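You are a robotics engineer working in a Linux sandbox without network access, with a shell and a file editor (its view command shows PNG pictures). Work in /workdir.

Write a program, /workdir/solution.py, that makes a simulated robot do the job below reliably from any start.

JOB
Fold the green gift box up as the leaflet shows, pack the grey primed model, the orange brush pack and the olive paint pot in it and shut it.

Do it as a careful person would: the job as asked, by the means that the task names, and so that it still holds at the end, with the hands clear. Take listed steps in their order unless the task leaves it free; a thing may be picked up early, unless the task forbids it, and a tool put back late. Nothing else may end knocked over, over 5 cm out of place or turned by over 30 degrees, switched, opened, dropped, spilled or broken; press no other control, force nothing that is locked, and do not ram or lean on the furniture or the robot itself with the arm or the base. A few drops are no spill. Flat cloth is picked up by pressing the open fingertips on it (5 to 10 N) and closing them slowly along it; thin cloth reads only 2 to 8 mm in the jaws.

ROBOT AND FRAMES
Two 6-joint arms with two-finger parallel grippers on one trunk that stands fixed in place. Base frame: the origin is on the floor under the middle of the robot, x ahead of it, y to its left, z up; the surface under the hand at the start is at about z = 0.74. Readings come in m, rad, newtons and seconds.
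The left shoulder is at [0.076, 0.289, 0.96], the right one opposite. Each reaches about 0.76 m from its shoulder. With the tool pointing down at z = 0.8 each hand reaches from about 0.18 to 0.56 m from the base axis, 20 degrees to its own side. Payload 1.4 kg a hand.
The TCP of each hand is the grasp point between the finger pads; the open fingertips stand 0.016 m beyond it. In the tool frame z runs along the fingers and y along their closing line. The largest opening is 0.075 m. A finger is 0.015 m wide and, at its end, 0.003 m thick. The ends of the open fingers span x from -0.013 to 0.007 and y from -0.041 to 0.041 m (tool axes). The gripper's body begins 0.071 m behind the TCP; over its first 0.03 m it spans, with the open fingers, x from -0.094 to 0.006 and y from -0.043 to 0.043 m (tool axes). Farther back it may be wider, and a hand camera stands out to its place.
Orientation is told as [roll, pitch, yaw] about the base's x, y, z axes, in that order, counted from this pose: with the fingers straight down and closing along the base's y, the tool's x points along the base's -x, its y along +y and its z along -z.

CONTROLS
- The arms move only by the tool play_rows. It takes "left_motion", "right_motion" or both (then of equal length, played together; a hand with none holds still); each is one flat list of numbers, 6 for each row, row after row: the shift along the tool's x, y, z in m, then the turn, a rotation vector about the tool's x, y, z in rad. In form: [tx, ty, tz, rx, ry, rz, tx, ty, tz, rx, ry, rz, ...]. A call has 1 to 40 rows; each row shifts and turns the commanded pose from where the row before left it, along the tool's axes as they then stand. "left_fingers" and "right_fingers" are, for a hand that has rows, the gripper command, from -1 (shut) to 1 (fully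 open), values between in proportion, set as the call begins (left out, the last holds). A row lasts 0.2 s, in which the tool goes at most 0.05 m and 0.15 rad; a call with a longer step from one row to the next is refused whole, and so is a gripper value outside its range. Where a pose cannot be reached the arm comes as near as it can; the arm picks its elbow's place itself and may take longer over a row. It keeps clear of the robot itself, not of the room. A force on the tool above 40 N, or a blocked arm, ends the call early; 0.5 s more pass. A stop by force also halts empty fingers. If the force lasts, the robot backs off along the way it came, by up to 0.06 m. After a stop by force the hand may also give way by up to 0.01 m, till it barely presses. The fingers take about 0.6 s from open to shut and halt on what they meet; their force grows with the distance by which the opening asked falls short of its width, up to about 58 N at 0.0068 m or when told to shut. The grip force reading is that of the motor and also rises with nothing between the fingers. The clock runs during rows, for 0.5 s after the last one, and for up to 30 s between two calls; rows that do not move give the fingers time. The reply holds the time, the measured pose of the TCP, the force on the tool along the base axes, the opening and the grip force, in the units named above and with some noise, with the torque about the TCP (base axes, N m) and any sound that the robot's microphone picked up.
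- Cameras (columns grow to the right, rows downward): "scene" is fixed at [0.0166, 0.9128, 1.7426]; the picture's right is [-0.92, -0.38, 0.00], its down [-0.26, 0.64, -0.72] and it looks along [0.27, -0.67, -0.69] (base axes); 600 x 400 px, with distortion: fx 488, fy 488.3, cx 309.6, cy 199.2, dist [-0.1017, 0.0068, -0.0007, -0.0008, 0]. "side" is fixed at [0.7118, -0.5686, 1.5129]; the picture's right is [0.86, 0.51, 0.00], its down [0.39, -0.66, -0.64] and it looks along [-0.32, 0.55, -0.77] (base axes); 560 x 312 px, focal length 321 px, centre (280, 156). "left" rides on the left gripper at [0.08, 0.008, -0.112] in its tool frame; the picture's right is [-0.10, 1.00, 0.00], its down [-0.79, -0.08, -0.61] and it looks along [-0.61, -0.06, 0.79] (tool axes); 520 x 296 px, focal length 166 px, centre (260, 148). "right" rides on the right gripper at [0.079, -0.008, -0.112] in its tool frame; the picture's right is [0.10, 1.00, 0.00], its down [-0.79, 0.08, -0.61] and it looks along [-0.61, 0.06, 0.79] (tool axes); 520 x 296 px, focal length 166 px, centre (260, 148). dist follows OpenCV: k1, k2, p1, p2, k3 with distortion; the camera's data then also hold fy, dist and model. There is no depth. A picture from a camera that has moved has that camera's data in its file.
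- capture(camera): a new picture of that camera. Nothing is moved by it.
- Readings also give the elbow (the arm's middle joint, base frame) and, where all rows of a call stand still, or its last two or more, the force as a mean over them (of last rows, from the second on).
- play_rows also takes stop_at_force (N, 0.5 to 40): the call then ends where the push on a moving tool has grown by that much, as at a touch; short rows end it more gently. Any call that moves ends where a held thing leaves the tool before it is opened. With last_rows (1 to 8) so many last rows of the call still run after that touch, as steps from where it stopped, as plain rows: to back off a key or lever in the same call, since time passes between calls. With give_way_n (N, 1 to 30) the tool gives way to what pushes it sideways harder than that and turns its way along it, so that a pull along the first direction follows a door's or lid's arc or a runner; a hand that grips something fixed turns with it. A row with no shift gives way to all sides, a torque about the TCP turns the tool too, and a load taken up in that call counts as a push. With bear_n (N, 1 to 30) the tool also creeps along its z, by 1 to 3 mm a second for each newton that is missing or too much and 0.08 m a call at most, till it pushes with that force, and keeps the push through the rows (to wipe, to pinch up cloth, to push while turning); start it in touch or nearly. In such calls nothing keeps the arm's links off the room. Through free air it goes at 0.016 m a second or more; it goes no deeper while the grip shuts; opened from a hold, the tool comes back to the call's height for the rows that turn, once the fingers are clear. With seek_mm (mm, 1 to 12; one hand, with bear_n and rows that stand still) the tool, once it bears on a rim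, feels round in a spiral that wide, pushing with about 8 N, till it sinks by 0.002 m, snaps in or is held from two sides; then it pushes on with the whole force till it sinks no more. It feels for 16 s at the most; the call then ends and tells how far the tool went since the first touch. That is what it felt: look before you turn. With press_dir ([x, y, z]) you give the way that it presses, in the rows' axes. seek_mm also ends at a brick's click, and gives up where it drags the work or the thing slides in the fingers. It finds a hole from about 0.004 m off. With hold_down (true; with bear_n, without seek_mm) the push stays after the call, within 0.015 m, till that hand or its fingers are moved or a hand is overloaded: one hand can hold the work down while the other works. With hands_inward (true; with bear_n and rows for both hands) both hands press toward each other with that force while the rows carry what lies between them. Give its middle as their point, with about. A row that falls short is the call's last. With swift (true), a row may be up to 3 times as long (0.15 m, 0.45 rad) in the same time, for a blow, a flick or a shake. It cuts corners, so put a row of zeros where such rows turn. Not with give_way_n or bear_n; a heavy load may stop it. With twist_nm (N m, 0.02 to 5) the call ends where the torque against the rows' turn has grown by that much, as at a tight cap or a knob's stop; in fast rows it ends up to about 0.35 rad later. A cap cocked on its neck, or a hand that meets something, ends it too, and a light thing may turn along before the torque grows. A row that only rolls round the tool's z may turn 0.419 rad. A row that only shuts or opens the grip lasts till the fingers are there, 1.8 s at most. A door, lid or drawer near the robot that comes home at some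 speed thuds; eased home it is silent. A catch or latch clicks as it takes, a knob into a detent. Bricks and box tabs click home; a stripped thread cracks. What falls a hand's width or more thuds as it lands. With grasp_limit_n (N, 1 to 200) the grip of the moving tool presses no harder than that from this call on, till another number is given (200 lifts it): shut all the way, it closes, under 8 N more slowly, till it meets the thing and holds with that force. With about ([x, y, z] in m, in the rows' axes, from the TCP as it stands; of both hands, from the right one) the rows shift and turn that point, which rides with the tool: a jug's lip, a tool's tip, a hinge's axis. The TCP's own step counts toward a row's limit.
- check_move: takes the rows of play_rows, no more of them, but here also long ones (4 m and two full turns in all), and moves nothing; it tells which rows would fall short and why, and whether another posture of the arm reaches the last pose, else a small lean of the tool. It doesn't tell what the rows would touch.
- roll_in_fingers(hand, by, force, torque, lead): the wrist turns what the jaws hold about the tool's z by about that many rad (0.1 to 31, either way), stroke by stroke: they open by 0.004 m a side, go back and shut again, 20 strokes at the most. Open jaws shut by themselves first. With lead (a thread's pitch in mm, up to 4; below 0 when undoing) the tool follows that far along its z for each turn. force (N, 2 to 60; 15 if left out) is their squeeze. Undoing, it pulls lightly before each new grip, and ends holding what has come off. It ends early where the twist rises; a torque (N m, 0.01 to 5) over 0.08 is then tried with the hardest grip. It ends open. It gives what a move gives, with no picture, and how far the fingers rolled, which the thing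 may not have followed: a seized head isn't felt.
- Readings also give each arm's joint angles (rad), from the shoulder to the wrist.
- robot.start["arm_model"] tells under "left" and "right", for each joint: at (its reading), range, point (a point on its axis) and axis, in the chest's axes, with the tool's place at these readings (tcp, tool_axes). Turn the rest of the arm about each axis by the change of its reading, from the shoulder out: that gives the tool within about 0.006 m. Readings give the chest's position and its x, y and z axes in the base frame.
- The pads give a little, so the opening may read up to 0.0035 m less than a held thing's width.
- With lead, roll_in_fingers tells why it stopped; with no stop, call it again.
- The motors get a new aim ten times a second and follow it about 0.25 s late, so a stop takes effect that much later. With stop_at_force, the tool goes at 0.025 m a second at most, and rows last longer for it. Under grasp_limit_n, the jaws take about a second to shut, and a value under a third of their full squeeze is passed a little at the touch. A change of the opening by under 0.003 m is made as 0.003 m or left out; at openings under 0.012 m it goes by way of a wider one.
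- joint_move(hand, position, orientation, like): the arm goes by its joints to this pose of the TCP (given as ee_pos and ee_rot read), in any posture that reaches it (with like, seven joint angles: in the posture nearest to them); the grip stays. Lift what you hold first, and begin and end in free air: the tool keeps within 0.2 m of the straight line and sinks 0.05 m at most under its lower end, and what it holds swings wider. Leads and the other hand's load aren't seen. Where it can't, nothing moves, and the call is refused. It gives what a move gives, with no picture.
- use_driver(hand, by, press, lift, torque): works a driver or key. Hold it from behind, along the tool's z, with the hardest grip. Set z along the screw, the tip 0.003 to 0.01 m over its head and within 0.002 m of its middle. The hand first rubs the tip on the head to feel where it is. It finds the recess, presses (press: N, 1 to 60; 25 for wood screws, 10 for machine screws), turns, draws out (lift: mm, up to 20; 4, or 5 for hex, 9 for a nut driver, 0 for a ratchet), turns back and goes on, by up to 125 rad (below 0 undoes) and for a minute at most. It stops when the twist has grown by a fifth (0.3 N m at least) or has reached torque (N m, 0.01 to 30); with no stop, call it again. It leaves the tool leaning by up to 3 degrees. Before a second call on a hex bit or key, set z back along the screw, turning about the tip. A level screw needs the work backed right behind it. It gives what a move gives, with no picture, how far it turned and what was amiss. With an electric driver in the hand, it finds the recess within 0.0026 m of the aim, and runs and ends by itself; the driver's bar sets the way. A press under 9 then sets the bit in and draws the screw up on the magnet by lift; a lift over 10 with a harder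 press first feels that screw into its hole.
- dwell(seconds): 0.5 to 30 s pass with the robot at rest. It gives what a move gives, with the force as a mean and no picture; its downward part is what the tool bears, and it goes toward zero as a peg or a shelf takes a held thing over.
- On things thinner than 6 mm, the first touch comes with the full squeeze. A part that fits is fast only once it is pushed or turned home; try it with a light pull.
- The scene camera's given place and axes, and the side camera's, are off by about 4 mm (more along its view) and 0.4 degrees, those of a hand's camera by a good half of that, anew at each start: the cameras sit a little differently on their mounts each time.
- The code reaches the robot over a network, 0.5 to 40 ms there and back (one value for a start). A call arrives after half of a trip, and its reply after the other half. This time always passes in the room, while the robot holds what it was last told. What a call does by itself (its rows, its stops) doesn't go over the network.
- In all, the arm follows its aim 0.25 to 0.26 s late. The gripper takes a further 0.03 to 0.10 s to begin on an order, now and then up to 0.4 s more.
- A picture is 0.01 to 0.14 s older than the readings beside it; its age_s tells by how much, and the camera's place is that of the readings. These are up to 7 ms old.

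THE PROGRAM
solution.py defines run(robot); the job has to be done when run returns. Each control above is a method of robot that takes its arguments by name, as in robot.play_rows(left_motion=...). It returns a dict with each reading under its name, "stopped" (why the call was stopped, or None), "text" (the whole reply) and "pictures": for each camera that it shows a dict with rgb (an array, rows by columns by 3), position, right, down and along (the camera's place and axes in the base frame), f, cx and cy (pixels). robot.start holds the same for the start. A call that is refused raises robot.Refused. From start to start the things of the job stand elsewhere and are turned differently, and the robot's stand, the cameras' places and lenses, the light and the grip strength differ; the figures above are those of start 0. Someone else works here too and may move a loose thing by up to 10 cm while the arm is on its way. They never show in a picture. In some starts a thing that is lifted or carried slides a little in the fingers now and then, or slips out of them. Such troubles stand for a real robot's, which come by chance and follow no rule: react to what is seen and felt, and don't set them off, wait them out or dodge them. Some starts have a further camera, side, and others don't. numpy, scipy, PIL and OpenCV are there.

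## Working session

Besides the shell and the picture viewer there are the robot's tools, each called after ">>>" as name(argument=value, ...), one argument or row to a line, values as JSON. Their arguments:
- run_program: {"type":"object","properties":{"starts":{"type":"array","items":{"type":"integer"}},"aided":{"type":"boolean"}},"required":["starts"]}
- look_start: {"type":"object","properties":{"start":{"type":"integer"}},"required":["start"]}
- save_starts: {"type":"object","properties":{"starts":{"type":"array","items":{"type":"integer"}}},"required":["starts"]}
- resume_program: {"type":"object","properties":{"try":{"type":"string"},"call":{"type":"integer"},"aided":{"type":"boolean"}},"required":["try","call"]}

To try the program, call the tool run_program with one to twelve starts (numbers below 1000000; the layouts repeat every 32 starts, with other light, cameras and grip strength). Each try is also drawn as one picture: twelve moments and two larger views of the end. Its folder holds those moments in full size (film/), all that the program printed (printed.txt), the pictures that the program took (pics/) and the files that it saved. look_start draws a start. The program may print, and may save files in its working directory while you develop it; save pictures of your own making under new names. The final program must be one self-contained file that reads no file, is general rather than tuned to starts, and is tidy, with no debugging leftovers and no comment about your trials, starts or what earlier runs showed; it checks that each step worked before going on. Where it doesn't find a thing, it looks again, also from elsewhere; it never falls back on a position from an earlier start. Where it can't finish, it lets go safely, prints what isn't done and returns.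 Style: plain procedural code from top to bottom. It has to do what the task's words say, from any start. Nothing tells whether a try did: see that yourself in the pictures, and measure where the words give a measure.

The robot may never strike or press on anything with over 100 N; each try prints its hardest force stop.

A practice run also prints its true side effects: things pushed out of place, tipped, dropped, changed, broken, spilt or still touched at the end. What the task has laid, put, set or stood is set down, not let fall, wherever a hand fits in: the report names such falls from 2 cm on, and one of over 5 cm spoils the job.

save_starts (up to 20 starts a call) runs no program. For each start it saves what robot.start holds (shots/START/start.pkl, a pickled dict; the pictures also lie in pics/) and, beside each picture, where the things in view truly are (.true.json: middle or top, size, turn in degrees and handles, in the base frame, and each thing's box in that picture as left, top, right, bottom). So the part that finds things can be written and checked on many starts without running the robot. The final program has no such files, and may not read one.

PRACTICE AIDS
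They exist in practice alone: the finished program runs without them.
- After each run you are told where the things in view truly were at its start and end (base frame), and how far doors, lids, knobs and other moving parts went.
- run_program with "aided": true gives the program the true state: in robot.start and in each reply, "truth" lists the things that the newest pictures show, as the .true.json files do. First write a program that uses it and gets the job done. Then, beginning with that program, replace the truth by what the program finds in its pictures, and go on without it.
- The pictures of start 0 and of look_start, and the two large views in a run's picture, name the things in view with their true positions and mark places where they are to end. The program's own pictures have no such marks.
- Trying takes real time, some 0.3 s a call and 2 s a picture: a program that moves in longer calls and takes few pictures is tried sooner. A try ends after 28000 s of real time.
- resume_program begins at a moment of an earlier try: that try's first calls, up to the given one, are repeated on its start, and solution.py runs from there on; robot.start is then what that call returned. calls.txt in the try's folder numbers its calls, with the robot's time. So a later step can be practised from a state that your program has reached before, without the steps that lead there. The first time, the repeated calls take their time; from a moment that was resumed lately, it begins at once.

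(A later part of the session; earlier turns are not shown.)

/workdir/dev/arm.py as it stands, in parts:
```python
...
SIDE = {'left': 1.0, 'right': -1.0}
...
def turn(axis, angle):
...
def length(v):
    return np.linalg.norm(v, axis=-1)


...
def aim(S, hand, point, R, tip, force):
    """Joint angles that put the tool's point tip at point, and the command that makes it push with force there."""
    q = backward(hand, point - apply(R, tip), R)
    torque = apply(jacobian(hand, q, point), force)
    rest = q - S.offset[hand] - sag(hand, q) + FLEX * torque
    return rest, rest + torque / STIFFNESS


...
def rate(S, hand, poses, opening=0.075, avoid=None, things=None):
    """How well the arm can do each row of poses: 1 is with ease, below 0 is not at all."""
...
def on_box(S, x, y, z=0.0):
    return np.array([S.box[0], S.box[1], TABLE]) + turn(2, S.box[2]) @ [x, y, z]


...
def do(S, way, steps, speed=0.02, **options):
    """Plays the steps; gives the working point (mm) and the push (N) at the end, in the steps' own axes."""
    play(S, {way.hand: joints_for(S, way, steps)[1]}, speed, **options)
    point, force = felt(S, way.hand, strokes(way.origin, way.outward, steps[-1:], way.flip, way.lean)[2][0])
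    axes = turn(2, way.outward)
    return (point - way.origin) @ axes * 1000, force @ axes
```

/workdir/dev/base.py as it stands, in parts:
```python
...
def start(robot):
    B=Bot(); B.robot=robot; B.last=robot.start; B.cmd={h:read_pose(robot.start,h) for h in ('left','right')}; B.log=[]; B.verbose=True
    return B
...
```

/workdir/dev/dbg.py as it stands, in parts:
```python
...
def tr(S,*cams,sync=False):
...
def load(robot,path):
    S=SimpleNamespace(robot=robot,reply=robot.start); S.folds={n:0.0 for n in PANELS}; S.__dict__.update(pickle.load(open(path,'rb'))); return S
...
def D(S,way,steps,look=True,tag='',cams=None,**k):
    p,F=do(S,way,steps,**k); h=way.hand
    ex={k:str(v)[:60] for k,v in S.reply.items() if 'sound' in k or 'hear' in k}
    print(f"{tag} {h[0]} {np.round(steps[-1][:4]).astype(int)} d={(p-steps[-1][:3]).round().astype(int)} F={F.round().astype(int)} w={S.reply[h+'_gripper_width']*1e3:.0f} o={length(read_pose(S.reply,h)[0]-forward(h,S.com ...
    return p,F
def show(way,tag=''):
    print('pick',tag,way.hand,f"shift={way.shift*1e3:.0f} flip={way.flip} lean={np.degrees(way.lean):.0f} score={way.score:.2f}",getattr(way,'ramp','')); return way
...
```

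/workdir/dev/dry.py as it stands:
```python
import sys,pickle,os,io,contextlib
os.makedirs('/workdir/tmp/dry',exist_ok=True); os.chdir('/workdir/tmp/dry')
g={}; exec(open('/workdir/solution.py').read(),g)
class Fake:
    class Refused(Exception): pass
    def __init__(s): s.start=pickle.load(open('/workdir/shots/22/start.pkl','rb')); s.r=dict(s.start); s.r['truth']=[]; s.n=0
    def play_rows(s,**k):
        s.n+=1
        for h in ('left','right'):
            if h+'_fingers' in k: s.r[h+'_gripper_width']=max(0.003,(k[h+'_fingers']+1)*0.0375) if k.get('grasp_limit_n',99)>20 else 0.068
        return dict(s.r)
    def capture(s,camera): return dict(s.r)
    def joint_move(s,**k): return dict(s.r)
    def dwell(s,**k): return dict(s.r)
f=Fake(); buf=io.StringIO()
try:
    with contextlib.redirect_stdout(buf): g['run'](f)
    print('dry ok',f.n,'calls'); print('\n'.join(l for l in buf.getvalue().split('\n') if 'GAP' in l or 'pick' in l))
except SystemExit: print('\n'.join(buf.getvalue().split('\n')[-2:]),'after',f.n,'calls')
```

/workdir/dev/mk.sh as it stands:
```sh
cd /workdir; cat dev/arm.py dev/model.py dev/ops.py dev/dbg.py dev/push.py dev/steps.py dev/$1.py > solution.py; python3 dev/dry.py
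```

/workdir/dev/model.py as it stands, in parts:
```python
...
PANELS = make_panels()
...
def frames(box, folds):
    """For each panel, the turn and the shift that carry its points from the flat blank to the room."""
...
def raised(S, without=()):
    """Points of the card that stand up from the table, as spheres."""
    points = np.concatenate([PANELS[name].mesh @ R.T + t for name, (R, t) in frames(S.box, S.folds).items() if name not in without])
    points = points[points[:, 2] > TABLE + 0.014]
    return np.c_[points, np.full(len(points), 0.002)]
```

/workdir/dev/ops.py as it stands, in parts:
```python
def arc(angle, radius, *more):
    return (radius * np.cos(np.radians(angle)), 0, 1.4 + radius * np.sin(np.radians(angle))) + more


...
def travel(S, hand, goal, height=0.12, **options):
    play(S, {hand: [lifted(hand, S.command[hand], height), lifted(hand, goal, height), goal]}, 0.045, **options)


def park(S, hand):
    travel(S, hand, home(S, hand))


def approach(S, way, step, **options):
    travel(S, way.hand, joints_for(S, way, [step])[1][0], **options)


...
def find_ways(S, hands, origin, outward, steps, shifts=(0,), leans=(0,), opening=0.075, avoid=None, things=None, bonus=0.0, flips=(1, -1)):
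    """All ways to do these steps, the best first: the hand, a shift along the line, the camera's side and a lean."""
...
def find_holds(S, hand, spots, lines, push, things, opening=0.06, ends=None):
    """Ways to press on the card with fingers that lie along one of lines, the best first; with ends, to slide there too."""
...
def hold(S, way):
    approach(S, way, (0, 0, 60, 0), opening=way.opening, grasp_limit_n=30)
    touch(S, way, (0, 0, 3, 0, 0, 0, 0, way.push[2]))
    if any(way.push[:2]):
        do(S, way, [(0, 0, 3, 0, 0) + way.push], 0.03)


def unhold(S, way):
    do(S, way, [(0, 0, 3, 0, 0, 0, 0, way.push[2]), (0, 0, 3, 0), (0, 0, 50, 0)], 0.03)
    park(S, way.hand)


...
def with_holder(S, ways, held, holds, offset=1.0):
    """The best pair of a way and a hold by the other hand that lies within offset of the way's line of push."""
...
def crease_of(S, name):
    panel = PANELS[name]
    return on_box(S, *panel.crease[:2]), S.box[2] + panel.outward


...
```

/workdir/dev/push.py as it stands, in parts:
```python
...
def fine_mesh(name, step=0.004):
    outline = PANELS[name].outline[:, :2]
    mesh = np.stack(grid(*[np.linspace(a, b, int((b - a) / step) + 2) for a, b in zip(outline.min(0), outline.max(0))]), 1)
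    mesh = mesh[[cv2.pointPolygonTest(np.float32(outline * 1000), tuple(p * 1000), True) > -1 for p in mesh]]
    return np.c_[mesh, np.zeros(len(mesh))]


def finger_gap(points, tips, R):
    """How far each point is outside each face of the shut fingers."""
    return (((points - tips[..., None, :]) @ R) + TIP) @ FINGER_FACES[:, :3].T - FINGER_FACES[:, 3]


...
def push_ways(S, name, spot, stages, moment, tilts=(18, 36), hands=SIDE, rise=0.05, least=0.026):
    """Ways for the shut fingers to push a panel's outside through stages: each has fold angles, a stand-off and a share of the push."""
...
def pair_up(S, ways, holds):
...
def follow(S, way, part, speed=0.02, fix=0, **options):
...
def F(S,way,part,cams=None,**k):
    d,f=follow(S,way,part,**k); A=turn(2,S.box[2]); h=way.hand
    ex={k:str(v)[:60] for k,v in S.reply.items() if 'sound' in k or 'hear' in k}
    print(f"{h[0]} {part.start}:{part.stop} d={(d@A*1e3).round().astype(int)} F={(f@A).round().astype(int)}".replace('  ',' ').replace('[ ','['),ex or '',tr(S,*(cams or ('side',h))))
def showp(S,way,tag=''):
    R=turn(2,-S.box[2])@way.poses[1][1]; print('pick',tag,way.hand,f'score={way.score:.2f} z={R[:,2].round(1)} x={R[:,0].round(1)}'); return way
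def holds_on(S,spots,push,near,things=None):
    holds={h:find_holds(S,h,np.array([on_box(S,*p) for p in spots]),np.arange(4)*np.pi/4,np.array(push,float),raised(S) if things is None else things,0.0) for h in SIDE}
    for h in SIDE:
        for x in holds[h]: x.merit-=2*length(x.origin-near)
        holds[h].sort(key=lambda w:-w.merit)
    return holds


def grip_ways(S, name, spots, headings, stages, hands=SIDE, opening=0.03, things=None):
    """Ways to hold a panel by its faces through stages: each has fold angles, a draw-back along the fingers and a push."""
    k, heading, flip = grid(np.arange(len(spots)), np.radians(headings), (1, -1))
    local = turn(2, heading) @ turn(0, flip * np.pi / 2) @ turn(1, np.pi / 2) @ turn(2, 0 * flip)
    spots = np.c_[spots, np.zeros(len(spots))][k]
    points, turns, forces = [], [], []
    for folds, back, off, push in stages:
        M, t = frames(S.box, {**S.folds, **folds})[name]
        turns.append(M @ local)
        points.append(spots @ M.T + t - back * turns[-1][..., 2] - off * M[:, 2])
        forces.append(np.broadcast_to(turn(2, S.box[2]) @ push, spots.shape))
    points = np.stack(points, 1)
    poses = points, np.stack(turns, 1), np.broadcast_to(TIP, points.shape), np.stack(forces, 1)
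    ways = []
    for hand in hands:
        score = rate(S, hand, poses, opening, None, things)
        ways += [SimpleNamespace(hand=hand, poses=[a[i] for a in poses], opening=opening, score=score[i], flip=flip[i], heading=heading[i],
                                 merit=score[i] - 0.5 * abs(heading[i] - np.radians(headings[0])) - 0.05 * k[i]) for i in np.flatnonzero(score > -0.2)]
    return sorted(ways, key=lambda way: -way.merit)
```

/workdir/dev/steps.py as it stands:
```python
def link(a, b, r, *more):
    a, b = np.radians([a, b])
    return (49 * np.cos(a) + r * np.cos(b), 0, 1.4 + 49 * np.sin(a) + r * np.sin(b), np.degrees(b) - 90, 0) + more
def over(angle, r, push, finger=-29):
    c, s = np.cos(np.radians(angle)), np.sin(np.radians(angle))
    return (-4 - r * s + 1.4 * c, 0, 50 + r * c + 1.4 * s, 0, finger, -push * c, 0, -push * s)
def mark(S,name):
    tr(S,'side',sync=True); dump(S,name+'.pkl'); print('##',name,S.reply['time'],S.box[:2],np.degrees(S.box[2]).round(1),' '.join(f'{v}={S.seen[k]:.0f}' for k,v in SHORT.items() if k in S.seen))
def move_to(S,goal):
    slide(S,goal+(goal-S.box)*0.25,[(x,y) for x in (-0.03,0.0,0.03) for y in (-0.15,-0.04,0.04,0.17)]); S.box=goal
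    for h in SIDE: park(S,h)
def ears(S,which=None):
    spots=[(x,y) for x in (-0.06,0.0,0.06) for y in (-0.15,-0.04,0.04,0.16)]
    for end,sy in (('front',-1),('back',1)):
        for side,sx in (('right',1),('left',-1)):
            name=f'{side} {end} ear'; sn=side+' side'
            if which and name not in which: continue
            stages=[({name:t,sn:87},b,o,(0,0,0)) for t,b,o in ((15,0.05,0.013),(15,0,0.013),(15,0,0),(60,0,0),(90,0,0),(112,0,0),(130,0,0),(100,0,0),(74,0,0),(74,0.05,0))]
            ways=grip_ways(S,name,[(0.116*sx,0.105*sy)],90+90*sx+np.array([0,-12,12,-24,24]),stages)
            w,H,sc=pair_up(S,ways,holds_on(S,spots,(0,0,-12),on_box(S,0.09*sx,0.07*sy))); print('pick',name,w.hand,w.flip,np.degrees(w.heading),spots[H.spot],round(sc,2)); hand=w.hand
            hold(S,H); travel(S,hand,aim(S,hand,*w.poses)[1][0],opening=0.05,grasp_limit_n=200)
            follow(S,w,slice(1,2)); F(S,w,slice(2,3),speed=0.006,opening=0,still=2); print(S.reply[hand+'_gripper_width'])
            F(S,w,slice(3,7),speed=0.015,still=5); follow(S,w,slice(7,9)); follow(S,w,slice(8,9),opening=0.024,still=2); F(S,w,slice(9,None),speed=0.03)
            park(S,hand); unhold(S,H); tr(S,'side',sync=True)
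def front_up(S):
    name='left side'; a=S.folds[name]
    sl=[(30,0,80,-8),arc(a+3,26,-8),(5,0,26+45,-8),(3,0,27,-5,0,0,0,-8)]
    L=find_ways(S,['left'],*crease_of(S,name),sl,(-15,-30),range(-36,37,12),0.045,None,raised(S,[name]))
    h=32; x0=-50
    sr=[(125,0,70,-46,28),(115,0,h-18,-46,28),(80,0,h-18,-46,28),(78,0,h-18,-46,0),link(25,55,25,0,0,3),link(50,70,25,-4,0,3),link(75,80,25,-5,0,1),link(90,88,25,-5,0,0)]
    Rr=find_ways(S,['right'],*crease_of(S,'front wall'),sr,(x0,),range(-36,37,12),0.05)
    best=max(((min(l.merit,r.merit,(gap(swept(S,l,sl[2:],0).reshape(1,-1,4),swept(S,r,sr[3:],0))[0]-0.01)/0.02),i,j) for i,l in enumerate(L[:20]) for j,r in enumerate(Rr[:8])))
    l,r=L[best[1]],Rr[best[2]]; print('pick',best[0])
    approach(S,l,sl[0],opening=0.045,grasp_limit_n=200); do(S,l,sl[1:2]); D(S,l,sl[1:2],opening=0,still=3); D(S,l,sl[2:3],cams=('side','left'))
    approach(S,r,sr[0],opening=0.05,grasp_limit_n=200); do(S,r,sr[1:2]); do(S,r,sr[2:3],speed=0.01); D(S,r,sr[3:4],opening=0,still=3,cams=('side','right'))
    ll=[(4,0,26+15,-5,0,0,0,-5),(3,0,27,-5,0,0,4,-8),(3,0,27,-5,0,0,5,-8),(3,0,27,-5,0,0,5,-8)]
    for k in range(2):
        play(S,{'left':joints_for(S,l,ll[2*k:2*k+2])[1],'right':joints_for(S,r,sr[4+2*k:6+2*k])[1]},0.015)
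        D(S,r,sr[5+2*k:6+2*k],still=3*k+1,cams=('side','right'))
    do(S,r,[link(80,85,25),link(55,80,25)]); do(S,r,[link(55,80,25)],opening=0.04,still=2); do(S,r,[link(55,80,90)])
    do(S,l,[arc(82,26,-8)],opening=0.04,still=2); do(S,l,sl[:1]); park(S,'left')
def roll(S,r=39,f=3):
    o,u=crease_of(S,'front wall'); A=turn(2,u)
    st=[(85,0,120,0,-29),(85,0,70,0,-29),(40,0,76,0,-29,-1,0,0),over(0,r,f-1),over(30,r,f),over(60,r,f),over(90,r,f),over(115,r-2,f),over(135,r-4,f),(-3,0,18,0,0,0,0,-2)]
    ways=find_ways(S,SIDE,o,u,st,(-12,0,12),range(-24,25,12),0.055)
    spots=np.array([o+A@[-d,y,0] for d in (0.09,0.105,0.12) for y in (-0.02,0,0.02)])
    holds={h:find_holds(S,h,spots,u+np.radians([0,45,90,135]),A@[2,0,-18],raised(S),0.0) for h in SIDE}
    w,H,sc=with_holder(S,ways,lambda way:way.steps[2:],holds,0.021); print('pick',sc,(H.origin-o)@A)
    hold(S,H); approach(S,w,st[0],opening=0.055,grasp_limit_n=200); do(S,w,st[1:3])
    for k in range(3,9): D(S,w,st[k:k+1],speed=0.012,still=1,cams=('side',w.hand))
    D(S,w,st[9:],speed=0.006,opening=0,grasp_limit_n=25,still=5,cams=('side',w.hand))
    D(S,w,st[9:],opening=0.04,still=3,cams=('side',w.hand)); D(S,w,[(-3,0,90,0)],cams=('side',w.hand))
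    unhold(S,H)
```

```bash
cd /workdir; cat > dev/e32.py <<'EOF'
def run(robot):
    S=load(robot,'/workdir/runs/059_start22/f.pkl'); tr(S,'side',sync=True)
    spots=[(x,y) for x in (-0.04,0.0,0.04) for y in (-0.15,-0.1,0.1,0.16)]
    name='left side'; sx=-1; H=None
    for top,sh,wait in ((145,2.4,25),(152,3.3,1),(158,4.0,1),(158,4.0,25)):
        a=S.folds[name]
        stages=[({name:t},off,s) for t,off,s in ((a,0.012,0),(105,0,0.4),(125,0,0.7),(138,0,1.2),(top,0,sh),(138,0,0.7),(115,0,0.2),(95,0.008,0))]
        ways=push_ways(S,name,(0.133*sx,0),stages,0.25)
        if H is None: w,H,sc=pair_up(S,ways,holds_on(S,spots,(0,0,-14),on_box(S,0.09*sx,0))); hold(S,H)
        else: w=[x for x in ways if x.hand==w.hand and np.abs(x.poses[1][0]-w.poses[1][0]).max()<0.01][0]
        showp(S,w); travel(S,w.hand,aim(S,w.hand,*w.poses)[1][0],opening=0)
        follow(S,w,slice(1,5),speed=0.015); follow(S,w,slice(5,6),speed=0.012); robot.dwell(seconds=wait); F(S,w,slice(5,6),still=1); F(S,w,slice(6,None),speed=0.03)
    park(S,w.hand); unhold(S,H); mark(S,'f')
EOF
sh dev/mk.sh e32
```

```text
dry ok 25 calls
pick  right score=1.00 z=[ 0.  0. -1.] x=[-0.5  0.9  0. ]
pick  right score=1.00 z=[ 0.  0. -1.] x=[-0.5  0.9  0. ]
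pick  right score=1.00 z=[ 0.  0. -1.] x=[-0.5  0.9  0. ]
pick  right score=1.00 z=[ 0.  0. -1.] x=[-0.5  0.9  0. ]
```

>>> resume_program(
  try="059_start22",
  call=131,
  aided=true,
)

```text
start 22: the program ran to its end; ended at 312 s after 47 calls; force stops 0; side effects: none; picture: runs/064_start22/film.png
truly, at the start (base frame, m): green gift box middle [0.38, 0.076, 0.741], turned 2.0 degrees; grey primed model middle [0.477, -0.145, 0.757], turned -62.0 degrees; green gift box inside top [0.38, 0.078, 0.743], turned 2.0 degrees; orange brush pack middle [0.321, -0.212, 0.75], turned 0.0 degrees; olive paint pot middle [0.309, -0.15, 0.756], turned -64.0 degrees; green gift box left side middle [0.264, 0.073, 0.741], turned to 0.0 degrees (shut 90.0, open 0.0); green gift box left back ear middle [0.261, 0.173, 0.741], turned to 0.0 degrees (shut 90.0, open 0.0); green gift box back wall middle [0.377, 0.177, 0.741], turned to -0.0 degrees (shut 90.0, open 0.0); green gift box inner wall middle [0.384, -0.081, 0.741], turned to -0.0 degrees (shut 90.0, open 0.0); green gift box wall top middle [0.383, -0.053, 0.741], turned to -0.0 degrees (shut 90.0, open 0.0); green gift box left front ear middle [0.267, -0.03, 0.741], turned to -0.0 degrees (shut 90.0, open 0.0); green gift box front wall middle [0.383, -0.025, 0.741], turned to -0.0 degrees (shut 90.0, open 0.0); green gift box left lid wing middle [0.268, 0.273, 0.741], turned to 0.0 degrees (shut 90.0, open 0.0); green gift box lid middle [0.374, 0.273, 0.741], turned to 0.0 degrees (shut 90.0, open 0.0); green gift box right side middle [0.496, 0.079, 0.741], turned to 0.0 degrees (shut 90.0, open 0.0); green gift box right back ear middle [0.493, 0.18, 0.741], turned to 0.0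 degrees (shut 90.0, open 0.0)
truly, at the end (base frame, m): green gift box middle [0.407, 0.087, 0.742], turned 32.0 degrees; grey primed model middle [0.477, -0.145, 0.757], turned -62.0 degrees; green gift box inside top [0.407, 0.088, 0.743], turned 32.0 degrees; orange brush pack middle [0.321, -0.212, 0.75], turned 0.0 degrees; olive paint pot middle [0.309, -0.15, 0.756], turned -64.0 degrees; green gift box lid flap middle [0.256, 0.332, 0.742], turned to 0.1 degrees (shut 90.0, open 0.0); green gift box lid middle [0.304, 0.254, 0.741], turned to 0.0 degrees (shut 90.0, open 0.0); green gift box right lid wing middle [0.392, 0.313, 0.742], turned to 0.1 degrees (shut 90.0, open 0.0); blue box lid middle [0.436, -0.545, 0.757], turned -90.0 degrees; green gift box left lid wing middle [0.212, 0.201, 0.742], turned to 1.3 degrees (shut 90.0, open 0.0); green gift box right back ear middle [0.436, 0.223, 0.766], turned to -1.5 degrees (shut 90.0, open 0.0); green gift box back wall middle [0.354, 0.173, 0.742], turned to -0.0 degrees (shut 90.0, open 0.0); green gift box left back ear middle [0.267, 0.118, 0.763], turned to -2.9 degrees (shut 90.0, open 0.0); green gift box right side middle [0.489, 0.137, 0.766], turned to 80.7 degrees (shut 90.0, open 0.0); green gift box left front ear middle [0.373, -0.055, 0.763], turned to -2.7 degrees (shut 90.0, open 0.0); green gift box left side middle [0.321, 0.033, 0.764], turned to 64.5 degrees (shut 90.0, open 0.0)
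truly, parts that move: green gift box left side turns from 90 (shut) to 0 (open) degrees: 0 at the start, 0 to 81.8 on the way, 64.5 at the end; green gift box left back ear turns from 90 (shut) to 0 (open) degrees: 0 at the start, -2.9 to 0 on the way, -2.9 at the end; green gift box back wall turns from 90 (shut) to 0 (open) degrees: -0 at the start, -0 to -0 on the way, -0 at the end; green gift box inner wall turns from 90 (shut) to 0 (open) degrees: -0 at the start, -0 to -0 on the way, -0 at the end; green gift box wall top turns from 90 (shut) to 0 (open) degrees: -0 at the start, -0.1 to -0 on the way, -0.1 at the end; green gift box left front ear turns from 90 (shut) to 0 (open) degrees: -0 at the start, -2.7 to -0 on the way, -2.7 at the end; green gift box front wall turns from 90 (shut) to 0 (open) degrees: -0 at the start, -0 to 0.1 on the way, 0.1 at the end; green gift box left lid wing turns from 90 (shut) to 0 (open) degrees: 0 at the start, 0 to 1.4 on the way, 1.3 at the end
pick  right score=1.00 z=[ 0.  0. -1.] x=[-0.5  0.9  0. ]
r 5:6 d=[50 -10 -18] F=[0 0 0]  
r 6:None d=[0 -4 -6] F=[0 0 2]   LS=66
pick  right score=1.00 z=[ 0.  0. -1.] x=[-0.5  0.9  0. ]
r 5:6 d=[50 -12 -21] F=[1 0 -4]   LS=80
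r 6:None d=[-3 -3 -2] F=[0 0 1]   LS=65
pick  right score=1.00 z=[ 0.  0. -1.] x=[-0.5  0.9  0. ]
r 5:6 d=[29 -9 -18] F=[5  0 -13]   LS=80
r 6:None d=[-4 -5 -4] F=[0 0 1]   LS=64
pick  right score=1.00 z=[ 0.  0. -1.] x=[-0.5  0.9  0. ]
r 5:6 d=[30 -11 -17] F=[4  0 -13]   LS=80
r 6:None d=[-2 -5 -4] F=[0 0 1]   LS=64
## f 311.7 [0.409 0.075] 29.2 LS=64 RS=81 LF=-3 RF=-1 LB=-3 RB=-2 BW=-1 LW=3
```

```bash
cd /workdir; cat > dev/e32.py <<'EOF'
def onto(a,r,fo,fu): return arc(a,r,0,-3,fo,0,fu)
def run(robot):
    S=load(robot,'/workdir/runs/059_start22/f.pkl'); tr(S,'side',sync=True)
    name='left side'; H=None; o,u=crease_of(S,name); A=turn(2,u)
    for top,f,wait in ((145,14,25),(150,21,1),(155,28,1),(155,28,25)):
        st=[(40,0,75,0,-3),(35,0,33,0,-3),onto(100,33,-1.5,0),onto(125,34,-3,-4),onto(138,35,-4,-9),onto(top,35,-0.3*f,-f),onto(138,35,-2,-5),onto(115,34,-1,0),(25,0,35,0,-3),(25,0,75,0,-3)]
        if H is None:
            ways=find_ways(S,SIDE,o,u,st,(0,),range(-24,25,12),0.0)
            spots=np.array([on_box(S,x,y) for x in (-0.04,0.0,0.04) for y in (-0.15,-0.1,0.1,0.16)])
            holds={h:find_holds(S,h,spots,u+np.radians([0,45,90,135]),A@[2,0,-14],raised(S),0.0) for h in SIDE}
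            w,H,sc=with_holder(S,ways,lambda way:way.steps[1:],holds); show(w); print('pick',sc); hold(S,H); approach(S,w,st[0],opening=0)
        do(S,w,st[:5],speed=0.015); D(S,w,st[5:6],speed=0.012,still=3,cams=('side',w.hand)); robot.dwell(seconds=wait); D(S,w,st[5:6],still=1,cams=('side',w.hand)); D(S,w,st[6:],speed=0.025,cams=('side',w.hand))
    park(S,w.hand); unhold(S,H); mark(S,'f')
EOF
sh dev/mk.sh e32
```

```text
dry ok 23 calls
pick  right shift=0 flip=-1 lean=0 score=1.00 
pick 1.0
```

>>> resume_program(
  try="059_start22",
  call=131,
  aided=true,
)

```text
start 22: the program ran to its end; ended at 308 s after 53 calls; force stops 0; side effects: none; picture: runs/065_start22/film.png
truly, at the start (base frame, m): green gift box middle [0.38, 0.076, 0.741], turned 2.0 degrees; grey primed model middle [0.477, -0.145, 0.757], turned -62.0 degrees; green gift box inside top [0.38, 0.078, 0.743], turned 2.0 degrees; orange brush pack middle [0.321, -0.212, 0.75], turned 0.0 degrees; olive paint pot middle [0.309, -0.15, 0.756], turned -64.0 degrees; green gift box left side middle [0.264, 0.073, 0.741], turned to 0.0 degrees (shut 90.0, open 0.0); green gift box left back ear middle [0.261, 0.173, 0.741], turned to 0.0 degrees (shut 90.0, open 0.0); green gift box back wall middle [0.377, 0.177, 0.741], turned to -0.0 degrees (shut 90.0, open 0.0); green gift box inner wall middle [0.384, -0.081, 0.741], turned to -0.0 degrees (shut 90.0, open 0.0); green gift box wall top middle [0.383, -0.053, 0.741], turned to -0.0 degrees (shut 90.0, open 0.0); green gift box left front ear middle [0.267, -0.03, 0.741], turned to -0.0 degrees (shut 90.0, open 0.0); green gift box front wall middle [0.383, -0.025, 0.741], turned to -0.0 degrees (shut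 90.0, open 0.0); green gift box left lid wing middle [0.268, 0.273, 0.741], turned to 0.0 degrees (shut 90.0, open 0.0); green gift box lid middle [0.374, 0.273, 0.741], turned to 0.0 degrees (shut 90.0, open 0.0); green gift box right side middle [0.496, 0.079, 0.741], turned to 0.0 degrees (shut 90.0, open 0.0); green gift box right back ear middle [0.493, 0.18, 0.741], turned to 0.0 degrees (shut 90.0, open 0.0)
truly, at the end (base frame, m): green gift box middle [0.408, 0.087, 0.742], turned 32.0 degrees; grey primed model middle [0.477, -0.145, 0.757], turned -62.0 degrees; green gift box inside top [0.407, 0.088, 0.743], turned 32.0 degrees; orange brush pack middle [0.321, -0.212, 0.75], turned 0.0 degrees; olive paint pot middle [0.309, -0.15, 0.756], turned -64.0 degrees; green gift box lid flap middle [0.255, 0.332, 0.742], turned to 0.1 degrees (shut 90.0, open 0.0); green gift box lid middle [0.304, 0.255, 0.741], turned to 0.0 degrees (shut 90.0, open 0.0); green gift box right lid wing middle [0.392, 0.313, 0.742], turned to 0.1 degrees (shut 90.0, open 0.0); blue box lid middle [0.436, -0.545, 0.757], turned -90.0 degrees; green gift box left lid wing middle [0.212, 0.201, 0.742], turned to 1.3 degrees (shut 90.0, open 0.0); green gift box right back ear middle [0.436, 0.223, 0.766], turned to -1.5 degrees (shut 90.0, open 0.0); green gift box back wall middle [0.354, 0.173, 0.742], turned to -0.0 degrees (shut 90.0, open 0.0); green gift box left back ear middle [0.267, 0.109, 0.768], turned to -45.3 degrees (shut 90.0, open 0.0); green gift box right side middle [0.489, 0.137, 0.766], turned to 80.7 degrees (shut 90.0, open 0.0); green gift box left front ear middle [0.364, -0.05, 0.769], turned to -45.3 degrees (shut 90.0, open 0.0); green gift box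 left side middle [0.333, 0.04, 0.766], turned to 97.5 degrees (shut 90.0, open 0.0)
truly, parts that move: green gift box left side turns from 90 (shut) to 0 (open) degrees: 0 at the start, 0 to 162.8 on the way, 97.5 at the end; green gift box left back ear turns from 90 (shut) to 0 (open) degrees: 0 at the start, -78.8 to 0 on the way, -45.3 at the end; green gift box back wall turns from 90 (shut) to 0 (open) degrees: -0 at the start, -0 to -0 on the way, -0 at the end; green gift box inner wall turns from 90 (shut) to 0 (open) degrees: -0 at the start, -0 to -0 on the way, -0 at the end; green gift box wall top turns from 90 (shut) to 0 (open) degrees: -0 at the start, -0.1 to -0 on the way, -0.1 at the end; green gift box left front ear turns from 90 (shut) to 0 (open) degrees: -0 at the start, -78.8 to -0 on the way, -45.3 at the end; green gift box front wall turns from 90 (shut) to 0 (open) degrees: -0 at the start, -0 to 0.1 on the way, 0.1 at the end; green gift box left lid wing turns from 90 (shut) to 0 (open) degrees: 0 at the start, 0 to 1.4 on the way, 1.3 at the end
pick  right shift=0 flip=-1 lean=0 score=1.00 
pick 1.0
 r [-29 0 21 0] d=[-1 0 2] F=[-4 0 -14] w=0 o=40   LS=142 LF=-12 LB=-12
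 r [-29 0 21 0] d=[-3 0 -1] F=[-4 0 -13] w=0 o=38   LS=148 LF=-27 LB=-28
 r [25 0 75 0] d=[2 2 -2] F=[0 0 1] w=0 o=3   LS=88 LF=-12 LB=-12
 r [-30 0 19 0] d=[0 0 1] F=[-6 0 -21] w=0 o=59   LS=148 LF=-26 LB=-27
 r [-30 0 19 0] d=[-1 0 -1] F=[-6 0 -20] w=0 o=57   LS=151 LF=-36 LB=-37
 r [25 0 75 0] d=[3 1 -3] F=[0 0 1] w=0 o=4   LS=89 LF=-16 LB=-16
 r [-32 0 16 0] d=[-1 -1 3] F=[-8 0 -28] w=0 o=79   LS=151 LF=-36 LB=-36
 r [-32 0 16 0] d=[-3 -1 -3] F=[-7 0 -26] w=0 o=74   LS=161 LF=-71 LB=-71
 r [25 0 75 0] d=[5 3 -2] F=[0 0 1] w=0 o=5   LS=93 LF=-35 LB=-35
 r [-32 0 16 0] d=[-2 0 -3] F=[-8 0 -26] w=0 o=74   LS=161 LF=-70 LB=-70
 r [-32 0 16 0] d=[-3 0 -4] F=[-8 0 -26] w=0 o=73   LS=163 LF=-79 LB=-79
 r [25 0 75 0] d=[3 4 -3] F=[0 0 1] w=0 o=5   LS=98 LF=-45 LB=-45
## f 307.9 [0.41  0.075] 29.2 LS=98 RS=81 LF=-45 RF=-1 LB=-45 RB=-2 BW=-1 LW=3
```

```bash
cd /workdir; python3 - <<'EOF'
s=open('/workdir/dev/push.py').read()
s=s.replace("""    points, turns, forces = [], [], []
    for folds, back, off, push in stages:
        M, t = frames(S.box, {**S.folds, **folds})[name]
""","""    points, turns, forces, room = [], [], [], 1.0
    for folds, back, off, push in stages:
        placed = frames(S.box, {**S.folds, **folds})
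        M, t = placed[name]
""")
s=s.replace("""spots.shape))
    points = np.stack(points, 1)""","""spots.shape))
        others = np.concatenate([FINE[n] @ A.T + b for n, (A, b) in placed.items() if n != name])
        others = others[length(others - points[-1].mean(0)) < 0.1]
        room = np.minimum(room, finger_gap(others, points[-1], turns[-1]).max(-1).min(-1, initial=1) / 0.006)
    points = np.stack(points, 1)""")
s=s.replace("score = rate(S, hand, poses, opening, None, things)\n        ways += [SimpleNamespace(hand=hand, poses=[a[i] for a in poses], opening=opening, score=score[i], flip","score = np.minimum(rate(S, hand, poses, opening, None, things), room)\n        ways += [SimpleNamespace(hand=hand, poses=[a[i] for a in poses], opening=opening, score=score[i], spot=k[i], room=room[i], flip")
s=s.replace("def finger_gap(","FINE = {n: fine_mesh(n, 0.006) for n in PANELS}\n\n\ndef finger_gap(")
open('/workdir/dev/push.py','w').write(s)
s=open('/workdir/dev/steps.py').read()
s=s.replace("((15,0.05,0.013),(15,0,0.013),(15,0,0)","((10,0.05,0.013),(10,0,0.013),(10,0,0)").replace("[(0.116*sx,0.105*sy)]","[(0.118*sx,0.108*sy),(0.120*sx,0.113*sy)]").replace("np.degrees(w.heading),spots","np.degrees(w.heading),w.spot,round(w.room,2),spots")
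s=s.replace("F(S,w,slice(3,7),speed=0.015,still=5); follow(S,w,slice(7,9))","F(S,w,slice(3,7),speed=0.015,still=2); S.robot.dwell(seconds=20); follow(S,w,slice(7,9))").replace("(100,0,0),(74,0,0),(74,0.05,0)","(100,0,0),(82,0,0),(82,0.05,0)")
s=s.replace("    do(S,r,[link(80,85,25),link(55,80,25)]); do(S,r,[link(55,80,25)],opening=0.04,still=2); do(S,r,[link(55,80,90)])\n    do(S,l,[arc(82,26,-8)],opening=0.04,still=2); do(S,l,sl[:1]); park(S,'left')",
"""    S.robot.dwell(seconds=25)
    do(S,r,[link(80,85,25),link(58,78,25)]); do(S,r,[link(58,78,25)],opening=0.04,still=2); do(S,r,[link(58,78,90)]); park(S,'right')
    do(S,l,[arc(90,26,2)],still=2); do(S,l,[arc(90,26,2)],opening=0.04,still=2); do(S,l,[(0,0,80,0)]); park(S,'left'); print(tr(S,'side',sync=True))
    st=[(0,0,80,0),arc(88,28,0),arc(92,28,3)]
    w=show(find_ways(S,SIDE,*crease_of(S,'right side'),st,(0,-20,20),range(-36,37,12),0.04,None,raised(S,['right side']))[0])
    approach(S,w,st[0],opening=0.04); do(S,w,st[1:2]); D(S,w,st[2:],opening=0,still=5); do(S,w,st[2:],opening=0.03,still=2); do(S,w,st[:1]); park(S,w.hand)""")
s=s.replace("sl=[(30,0,80,-8),arc(a+3,26,-8),(5,0,26+45,-8),(3,0,27,-5,0,0,0,-8)]","sl=[(10,0,80,-3),arc(87,26,-3),(0,0,26+45,-3),(1,0,27,-2,0,0,0,-8)]").replace("ll=[(4,0,26+15,-5,0,0,0,-5),(3,0,27,-5,0,0,4,-8),(3,0,27,-5,0,0,5,-8),(3,0,27,-5,0,0,5,-8)]","ll=[(1,0,26+15,-2,0,0,0,-5),(1,0,27,-2,0,0,4,-8),(1,0,27,-2,0,0,5,-8),(1,0,27,-2,0,0,5,-8)]")
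s=s.replace("over(0,r,f-1),over(30,r,f),over(60,r,f),over(90,r,f),over(115,r-2,f),over(135,r-4,f)","over(0,r,2),over(30,r,3),over(60,r,5),over(90,r,7),over(115,r-2,7),over(135,r-4,6)")
s=s.replace("    D(S,w,st[9:],speed=0.006,opening=0,grasp_limit_n=25","    if S.folds['wall top']+S.folds['inner wall']<110: S.H=H; S.w=w; return\n    D(S,w,st[9:],speed=0.006,opening=0,grasp_limit_n=25")
s+='''def onto(a,r,fo,fu): return arc(a,r,0,-3,fo,0,fu)
def press_sides(S,f=16):
    for name in ('right side','left side'):
        o,u=crease_of(S,name); A=turn(2,u)
        st=[(50,0,75,0,-3),(45,0,30,0,-3),onto(100,33,-3,0),onto(125,34,-4,-4),onto(138,35,-4,-9),onto(147,35,-0.3*f,-f),onto(138,35,-2,-5),onto(115,34,-1,0),(20,0,35,0,-3),(20,0,75,0,-3)]
        ways=find_ways(S,SIDE,o,u,st,(0,-20,20),range(-24,25,12),0.0)
        spots=np.array([on_box(S,x,y) for x in (-0.04,0.0,0.04) for y in (-0.15,-0.1,0.1,0.16)])
        holds={h:find_holds(S,h,spots,u+np.radians([0,45,90,135]),A@[2,0,-14],raised(S),0.0) for h in SIDE}
        w,H,sc=with_holder(S,ways,lambda way:way.steps[1:],holds); print('pick',w.hand,sc); hold(S,H); approach(S,w,st[0],opening=0)
        do(S,w,st[:6],speed=0.015); S.robot.dwell(seconds=28); D(S,w,st[5:6],still=1,cams=('side',w.hand)); D(S,w,st[6:],speed=0.025,cams=('side',w.hand))
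        park(S,w.hand); unhold(S,H); tr(S,'side',sync=True)
'''
open('/workdir/dev/steps.py','w').write(s)
EOF
cat > dev/e30.py <<'EOF'
def run(robot):
    S=load(robot,'/workdir/runs/052_start22/g.pkl'); tr(S,'side',sync=True); dry=not robot.start.get('truth')
    press_sides(S); mark(S,'s')
    if dry: S.folds.update({'left side':88,'right side':88})
    goal=np.array([0.385,0.062,0]); move_to(S,goal); tr(S,'side',sync=True); move_to(S,goal); mark(S,'a')
    ears(S); mark(S,'b')
    if min(S.folds[n] for n in PANELS if 'ear' in n)>50 or dry: front_up(S); mark(S,'c'); roll(S); mark(S,'d')
EOF
sh dev/mk.sh e30
```

```text
dry ok 119 calls
pick left 1.0
pick right 1.0
pick  left shift=0 flip=1 lean=0 score=1.00 
pick  right shift=0 flip=-1 lean=18 score=1.00 
pick  left shift=0 flip=-1 lean=0 score=1.00 
pick  right shift=0 flip=-1 lean=0 score=1.00 
pick right front ear right 1 168.0 1 1.0 (0.06, 0.16) 1.0
pick left front ear right 1 12.000000000000002 1 1.0 (-0.06, 0.16) 0.3
pick right back ear left -1 192.00000000000003 1 1.0 (0.06, -0.15) 1.0
pick left back ear left -1 0.0 0 1.0 (-0.06, -0.15) 1.0
pick 0.40529031074260446
pick  left shift=0 flip=1 lean=0 score=1.00 
pick 1.0 [-0.12 -0.02  0.  ]
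```

>>> resume_program(
  try="052_start22",
  call=96,
  aided=true,
)

```text
start 22: the program ran to its end; ended at 501 s after 131 calls; force stops 0; side effects: none; picture: runs/066_start22/film.png
truly, at the start (base frame, m): green gift box middle [0.38, 0.076, 0.741], turned 2.0 degrees; grey primed model middle [0.477, -0.145, 0.757], turned -62.0 degrees; green gift box inside top [0.38, 0.078, 0.743], turned 2.0 degrees; orange brush pack middle [0.321, -0.212, 0.75], turned 0.0 degrees; olive paint pot middle [0.309, -0.15, 0.756], turned -64.0 degrees; green gift box left side middle [0.264, 0.073, 0.741], turned to 0.0 degrees (shut 90.0, open 0.0); green gift box left back ear middle [0.261, 0.173, 0.741], turned to 0.0 degrees (shut 90.0, open 0.0); green gift box back wall middle [0.377, 0.177, 0.741], turned to -0.0 degrees (shut 90.0, open 0.0); green gift box inner wall middle [0.384, -0.081, 0.741], turned to -0.0 degrees (shut 90.0, open 0.0); green gift box wall top middle [0.383, -0.053, 0.741], turned to -0.0 degrees (shut 90.0, open 0.0); green gift box left front ear middle [0.267, -0.03, 0.741], turned to -0.0 degrees (shut 90.0, open 0.0); green gift box front wall middle [0.383, -0.025, 0.741], turned to -0.0 degrees (shut 90.0, open 0.0); green gift box left lid wing middle [0.268, 0.273, 0.741], turned to 0.0 degrees (shut 90.0, open 0.0); green gift box lid middle [0.374, 0.273, 0.741], turned to 0.0 degrees (shut 90.0, open 0.0); green gift box right side middle [0.496, 0.079, 0.741], turned to 0.0 degrees (shut 90.0, open 0.0); green gift box right back ear middle [0.493, 0.18, 0.741], turned to 0.0 degrees (shut 90.0, open 0.0)
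truly, at the end (base frame, m): green gift box middle [0.39, 0.067, 0.742], turned 5.0 degrees; grey primed model middle [0.477, -0.145, 0.757], turned -62.0 degrees; green gift box inside top [0.39, 0.069, 0.743], turned 5.0 degrees; orange brush pack middle [0.321, -0.212, 0.75], turned 0.0 degrees; olive paint pot middle [0.309, -0.15, 0.756], turned -64.0 degrees; green gift box lid flap middle [0.365, 0.355, 0.742], turned to 0.1 degrees (shut 90.0, open 0.0); green gift box left lid wing middle [0.267, 0.258, 0.742], turned to 1.3 degrees (shut 90.0, open 0.0); green gift box lid middle [0.373, 0.264, 0.742], turned to -0.0 degrees (shut 90.0, open 0.0); blue box lid middle [0.436, -0.545, 0.757], turned -90.0 degrees; green gift box right lid wing middle [0.478, 0.276, 0.742], turned to 0.1 degrees (shut 90.0, open 0.0); green gift box left back ear middle [0.32, 0.14, 0.765], turned to 77.5 degrees (shut 90.0, open 0.0); green gift box back wall middle [0.381, 0.168, 0.742], turned to 0.0 degrees (shut 90.0, open 0.0); green gift box right back ear middle [0.448, 0.152, 0.767], turned to 78.0 degrees (shut 90.0, open 0.0); green gift box left side middle [0.3, 0.059, 0.766], turned to 92.1 degrees (shut 90.0, open 0.0); green gift box inner wall middle [0.404, -0.089, 0.741], turned to 0.1 degrees (shut 90.0, open 0.0); green gift box left front ear middle [0.295, -0.041, 0.767], turned to -28.2 degrees (shut 90.0, open 0.0)
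truly, parts that move: green gift box left side turns from 90 (shut) to 0 (open) degrees: 0 at the start, 0 to 159.8 on the way, 92.1 at the end; green gift box left back ear turns from 90 (shut) to 0 (open) degrees: 0 at the start, -69.9 to 130.2 on the way, 77.5 at the end; green gift box back wall turns from 90 (shut) to 0 (open) degrees: -0 at the start, -2.1 to 1.8 on the way, 0 at the end; green gift box inner wall turns from 90 (shut) to 0 (open) degrees: -0 at the start, -0 to 3 on the way, 0.1 at the end; green gift box wall top turns from 90 (shut) to 0 (open) degrees: -0 at the start, -0.2 to 2.1 on the way, -0 at the end; green gift box left front ear turns from 90 (shut) to 0 (open) degrees: -0 at the start, -69.5 to -0 on the way, -28.2 at the end; green gift box front wall turns from 90 (shut) to 0 (open) degrees: -0 at the start, -6.9 to 0.7 on the way, -0.1 at the end; green gift box left lid wing turns from 90 (shut) to 0 (open) degrees: 0 at the start, 0 to 1.4 on the way, 1.3 at the end
pick left 1.0
 l [-29 0 20 0] d=[1 2 -3] F=[-5 0 -15] w=0 o=74   RS=151 RF=-39 RB=-40 box=[-3 -1  1 -1]
 l [20 0 75 0] d=[-2 -1 -8] F=[0 0 2] w=0 o=8   RS=90 RF=-19 RB=-19
pick right 1.0
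 r [-29 0 20 0] d=[-7 -3 -6] F=[-4 1 -13] w=0 o=40   LS=160 LF=-70 LB=-70
 r [20 0 75 0] d=[2 -1 -2] F=[0 0 1] w=0 o=3   LS=95 LF=-36 LB=-36
## s 252.1 [0.406 0.074] 30.2 LS=95 RS=90 LF=-36 RF=-19 LB=-36 RB=-19 BW=-1 LW=3
pick  left shift=0 flip=-1 lean=0 score=1.00 
pick  right shift=0 flip=-1 lean=0 score=1.00 
pick  left shift=0 flip=-1 lean=0 score=1.00 
pick  right shift=0 flip=-1 lean=0 score=1.00 
## a 300.6 [0.387 0.06 ] 0.2 LS=95 RS=90 LF=-36 RF=-19 LB=-36 RB=-19 BW=-1 LW=3
pick right front ear right 1 168.0 1 1.0 (0.06, 0.16) 1.0
r 2:3 d=[3 -1 0] F=[-1 0 0]   RS=88 RF=12 box=[ 3 -2  1  0]
0.0019
r 3:7 d=[2 3 -1] F=[-1 -1 1]   RF=131 LID=2
r 9:None d=[-1 -4 -2] F=[0 0 1]   RF=78 LID=0
pick left front ear right 1 12.000000000000002 1 1.0 (-0.06, 0.16) 0.68
r 2:3 d=[-3 -2 1] F=[0 1 -2]   LS=82 LF=-33 box=[2 2 1 0]
0.0
r 3:7 d=[0 -1 1] F=[0 0 0]  
r 9:None d=[-4 -2 -5] F=[0 0 2]  
pick right back ear left -1 192.00000000000003 1 1.0 (0.06, -0.15) 1.0
l 2:3 d=[8 -1 -2] F=[-1 0 1]   RB=12 box=[ 5  3 -2  0]
0.0019
l 3:7 d=[6 -1 -1] F=[-1 0 1]   RB=131
l 9:None d=[0 0 -6] F=[-1 0 3]   RB=78
pick left back ear left -1 0.0 0 1.0 (-0.06, -0.15) 1.0
l 2:3 d=[-4 6 9] F=[2 -4 -12]   LS=91 LF=-28 LB=13 FW=-7 WT=2 IW=3 BW=2 box=[-5 -7  2  2]
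0.0016
l 3:7 d=[11 -18  9] F=[0 2 -4]   LB=130 FW=-1 WT=0 IW=0 BW=0 box=[-5 -7  2  0]
l 9:None d=[0 1 -3] F=[0 0 1]   LB=78
## b 501.1 [0.392 0.055] 2.2 LS=91 RS=88 LF=-28 RF=78 LB=78 RB=78 FW=-1 WT=0 IW=0 BW=0 LID=0 LW=3
```

```bash
cd /workdir; sed -i 's/((10,0.05,0.013),(10,0,0.013),(10,0,0)/((10,0.05,0.016),(10,0,0.016),(10,0,0)/; s/opening=0.05,grasp_limit_n=200)$/opening=0.075,grasp_limit_n=200)/' dev/steps.py; grep -n "opening=0.075" dev/steps.py | cut -c1-150
cat > dev/e30.py <<'EOF'
def run(robot):
    S=load(robot,'/workdir/runs/066_start22/b.pkl'); tr(S,'side',sync=True); dry=not robot.start.get('truth')
    ears(S,['left front ear']); mark(S,'b')
    if min(S.folds[n] for n in PANELS if 'ear' in n)>50 or dry: front_up(S); mark(S,'c'); roll(S); mark(S,'d')
EOF
sh dev/mk.sh e30; tail -1 runs/066_start22/calls.txt
```

```text
21:            hold(S,H); travel(S,hand,aim(S,hand,*w.poses)[1][0],opening=0.075,grasp_limit_n=200)
dry ok 49 calls
pick left front ear right 1 12.000000000000002 1 1.0 (-0.06, 0.16) 0.93
pick 0.4254894373859261
pick  left shift=20 flip=1 lean=0 score=1.00 
pick 0.7748305879626649 [-0.12 -0.02  0.  ]
227 501.2 s capture
```

>>> resume_program(
  try="066_start22",
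  call=227,
  aided=true,
)

```text
start 22: the program ran to its end; ended at 657 s after 96 calls; force stops 0; side effects: none; picture: runs/067_start22/film.png
truly, at the start (base frame, m): green gift box middle [0.38, 0.076, 0.741], turned 2.0 degrees; grey primed model middle [0.477, -0.145, 0.757], turned -62.0 degrees; green gift box inside top [0.38, 0.078, 0.743], turned 2.0 degrees; orange brush pack middle [0.321, -0.212, 0.75], turned 0.0 degrees; olive paint pot middle [0.309, -0.15, 0.756], turned -64.0 degrees; green gift box left side middle [0.264, 0.073, 0.741], turned to 0.0 degrees (shut 90.0, open 0.0); green gift box left back ear middle [0.261, 0.173, 0.741], turned to 0.0 degrees (shut 90.0, open 0.0); green gift box back wall middle [0.377, 0.177, 0.741], turned to -0.0 degrees (shut 90.0, open 0.0); green gift box inner wall middle [0.384, -0.081, 0.741], turned to -0.0 degrees (shut 90.0, open 0.0); green gift box wall top middle [0.383, -0.053, 0.741], turned to -0.0 degrees (shut 90.0, open 0.0); green gift box left front ear middle [0.267, -0.03, 0.741], turned to -0.0 degrees (shut 90.0, open 0.0); green gift box front wall middle [0.383, -0.025, 0.741], turned to -0.0 degrees (shut 90.0, open 0.0); green gift box left lid wing middle [0.268, 0.273, 0.741], turned to 0.0 degrees (shut 90.0, open 0.0); green gift box lid middle [0.374, 0.273, 0.741], turned to 0.0 degrees (shut 90.0, open 0.0); green gift box right side middle [0.496, 0.079, 0.741], turned to 0.0 degrees (shut 90.0, open 0.0); green gift box right back ear middle [0.493, 0.18, 0.741], turned to 0.0 degrees (shut 90.0, open 0.0)
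truly, at the end (base frame, m): green gift box middle [0.381, 0.063, 0.742], turned 2.0 degrees; grey primed model middle [0.477, -0.145, 0.757], turned -62.0 degrees; green gift box inside top [0.381, 0.065, 0.743], turned 2.0 degrees; orange brush pack middle [0.321, -0.212, 0.75], turned 0.0 degrees; olive paint pot middle [0.309, -0.15, 0.756], turned -64.0 degrees; green gift box inner wall middle [0.384, -0.023, 0.799], turned to 56.1 degrees (shut 90.0, open 0.0); green gift box wall top middle [0.384, -0.044, 0.784], turned to 41.0 degrees (shut 90.0, open 0.0); green gift box front wall middle [0.384, -0.029, 0.761], turned to 52.1 degrees (shut 90.0, open 0.0); green gift box left front ear middle [0.322, -0.013, 0.765], turned to 88.5 degrees (shut 90.0, open 0.0); green gift box right front ear middle [0.446, -0.01, 0.766], turned to 87.5 degrees (shut 90.0, open 0.0); green gift box left side middle [0.291, 0.06, 0.766], turned to 91.5 degrees (shut 90.0, open 0.0); green gift box right side middle [0.473, 0.065, 0.766], turned to 90.1 degrees (shut 90.0, open 0.0); green gift box left back ear middle [0.315, 0.14, 0.765], turned to 77.2 degrees (shut 90.0, open 0.0); green gift box right back ear middle [0.444, 0.144, 0.766], turned to 76.6 degrees (shut 90.0, open 0.0); green gift box back wall middle [0.379, 0.164, 0.742], turned to 0.0 degrees (shut 90.0, open 0.0); green gift box lid flap middle [0.373, 0.352, 0.742], turned to 0.1 degrees (shut 90.0, open 0.0)
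truly, parts that move: green gift box left side turns from 90 (shut) to 0 (open) degrees: 0 at the start, 0 to 159.8 on the way, 91.5 at the end; green gift box left back ear turns from 90 (shut) to 0 (open) degrees: 0 at the start, -69.9 to 130.2 on the way, 77.2 at the end; green gift box back wall turns from 90 (shut) to 0 (open) degrees: -0 at the start, -2.1 to 1.8 on the way, 0 at the end; green gift box inner wall turns from 90 (shut) to 0 (open) degrees: -0 at the start, -3.3 to 104 on the way, 56.1 at the end; green gift box wall top turns from 90 (shut) to 0 (open) degrees: -0 at the start, -0.5 to 74.2 on the way, 41 at the end; green gift box left front ear turns from 90 (shut) to 0 (open) degrees: -0 at the start, -69.5 to 131.2 on the way, 88.5 at the end; green gift box front wall turns from 90 (shut) to 0 (open) degrees: -0 at the start, -7.1 to 90.5 on the way, 52.1 at the end; green gift box left lid wing turns from 90 (shut) to 0 (open) degrees: 0 at the start, 0 to 1.4 on the way, 1.2 at the end
pick left front ear right 1 12.000000000000002 1 1.0 (-0.06, 0.16) 0.93
r 2:3 d=[-12 -6 -2] F=[1 1 -1]   LS=88 LF=14 box=[-9 -5 -3  0]
0.0019
r 3:7 d=[-5 2 -2] F=[1 0 1]   LF=131 BW=-2 LID=2 box=[-8 -5 -3  2]
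r 9:None d=[-1 1 -3] F=[0 0 1]   LF=78 LID=0 box=[-8 -5 -3  0]
## b 552.3 [0.384 0.05 ] -0.8 LS=88 RS=88 LF=78 RF=78 LB=78 RB=78 FW=-1 WT=0 IW=0 BW=-2 LID=0 LW=3
pick 0.4409881776828822
 l [1 0 27 -3] d=[-1 1 -2] F=[1 -1 3] w=2 o=2  
 l [0 0 71 -3] d=[4 -1 -6] F=[1 -2 5] w=2 o=7   LS=77 box=[-4  1 -1 22]
 r [78 0 14 -46] d=[-13 3 22] F=[1 0 -6] w=2 o=23   LS=83 FW=-7 WT=14 IW=34 box=[-10  14   1  25]
 r [40 0 62 -20] d=[1 13 4] F=[-5 -2 1] w=2 o=28   LS=88 RS=84 LF=85 RF=80 FW=45 WT=8 IW=17 BW=0 box=[ 2  9  2 -1]
 r [1 0 75 -2] d=[-8 11 9] F=[-5 -2 -3] w=2 o=24   RS=82 LF=90 RF=90 FW=90 WT=-0 IW=-3
 LS=92 WT=5 IW=8 box=[0 0 0 0]
pick  left shift=20 flip=1 lean=0 score=1.00 
 l [-1 0 29 3] d=[-1 1 -2] F=[0 0 0] w=2 o=2   RS=92 FW=50 box=[-3  2  0  0]
## c 625.5 [0.381 0.052] -0.8 LS=92 RS=92 LF=90 RF=90 LB=78 RB=78 FW=50 WT=5 IW=8 BW=0 LID=0 LW=3
pick 1.0 [-0.12 -0.02  0.  ]
 r [-3 0 89 0] d=[-3 2 4] F=[-2 0 -1] w=55 o=9   RB=76 FW=87 WT=7 IW=11 box=[ 2 -1  0 -1]
 r [-22 0 84 0] d=[-2 2 3] F=[-2 -1 -2] w=55 o=13   FW=90 WT=14 IW=21
 r [-37 0 71 0] d=[-1 2 3] F=[-2 -1 -5] w=55 o=18   WT=33 IW=28
 r [-43 0 51 0] d=[0 3 -6] F=[0 0 -5] w=55 o=20   WT=69 IW=30
 r [-38 0 36 0] d=[5 4 -10] F=[3 -1 -4] w=55 o=25   WT=73 IW=61
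 r [-30 0 26 0] d=[8 4 -9] F=[3 -1 -2] w=55 o=25   IW=84
 r [-3 0 18 0] d=[0 2 0] F=[0 -1 -2] w=12 o=6   WT=70 IW=104
 r [-3 0 18 0] d=[-2 1 1] F=[1 0 -2] w=40 o=8   FW=87 WT=63 IW=87
 r [-3 0 90 0] d=[1 -3 -3] F=[1 0 1] w=40 o=4   FW=52 WT=41 IW=56
## d 657.0 [0.383 0.051] -0.8 LS=92 RS=90 LF=90 RF=88 LB=78 RB=76 FW=52 WT=41 IW=56 BW=0 LID=0 LW=3
```

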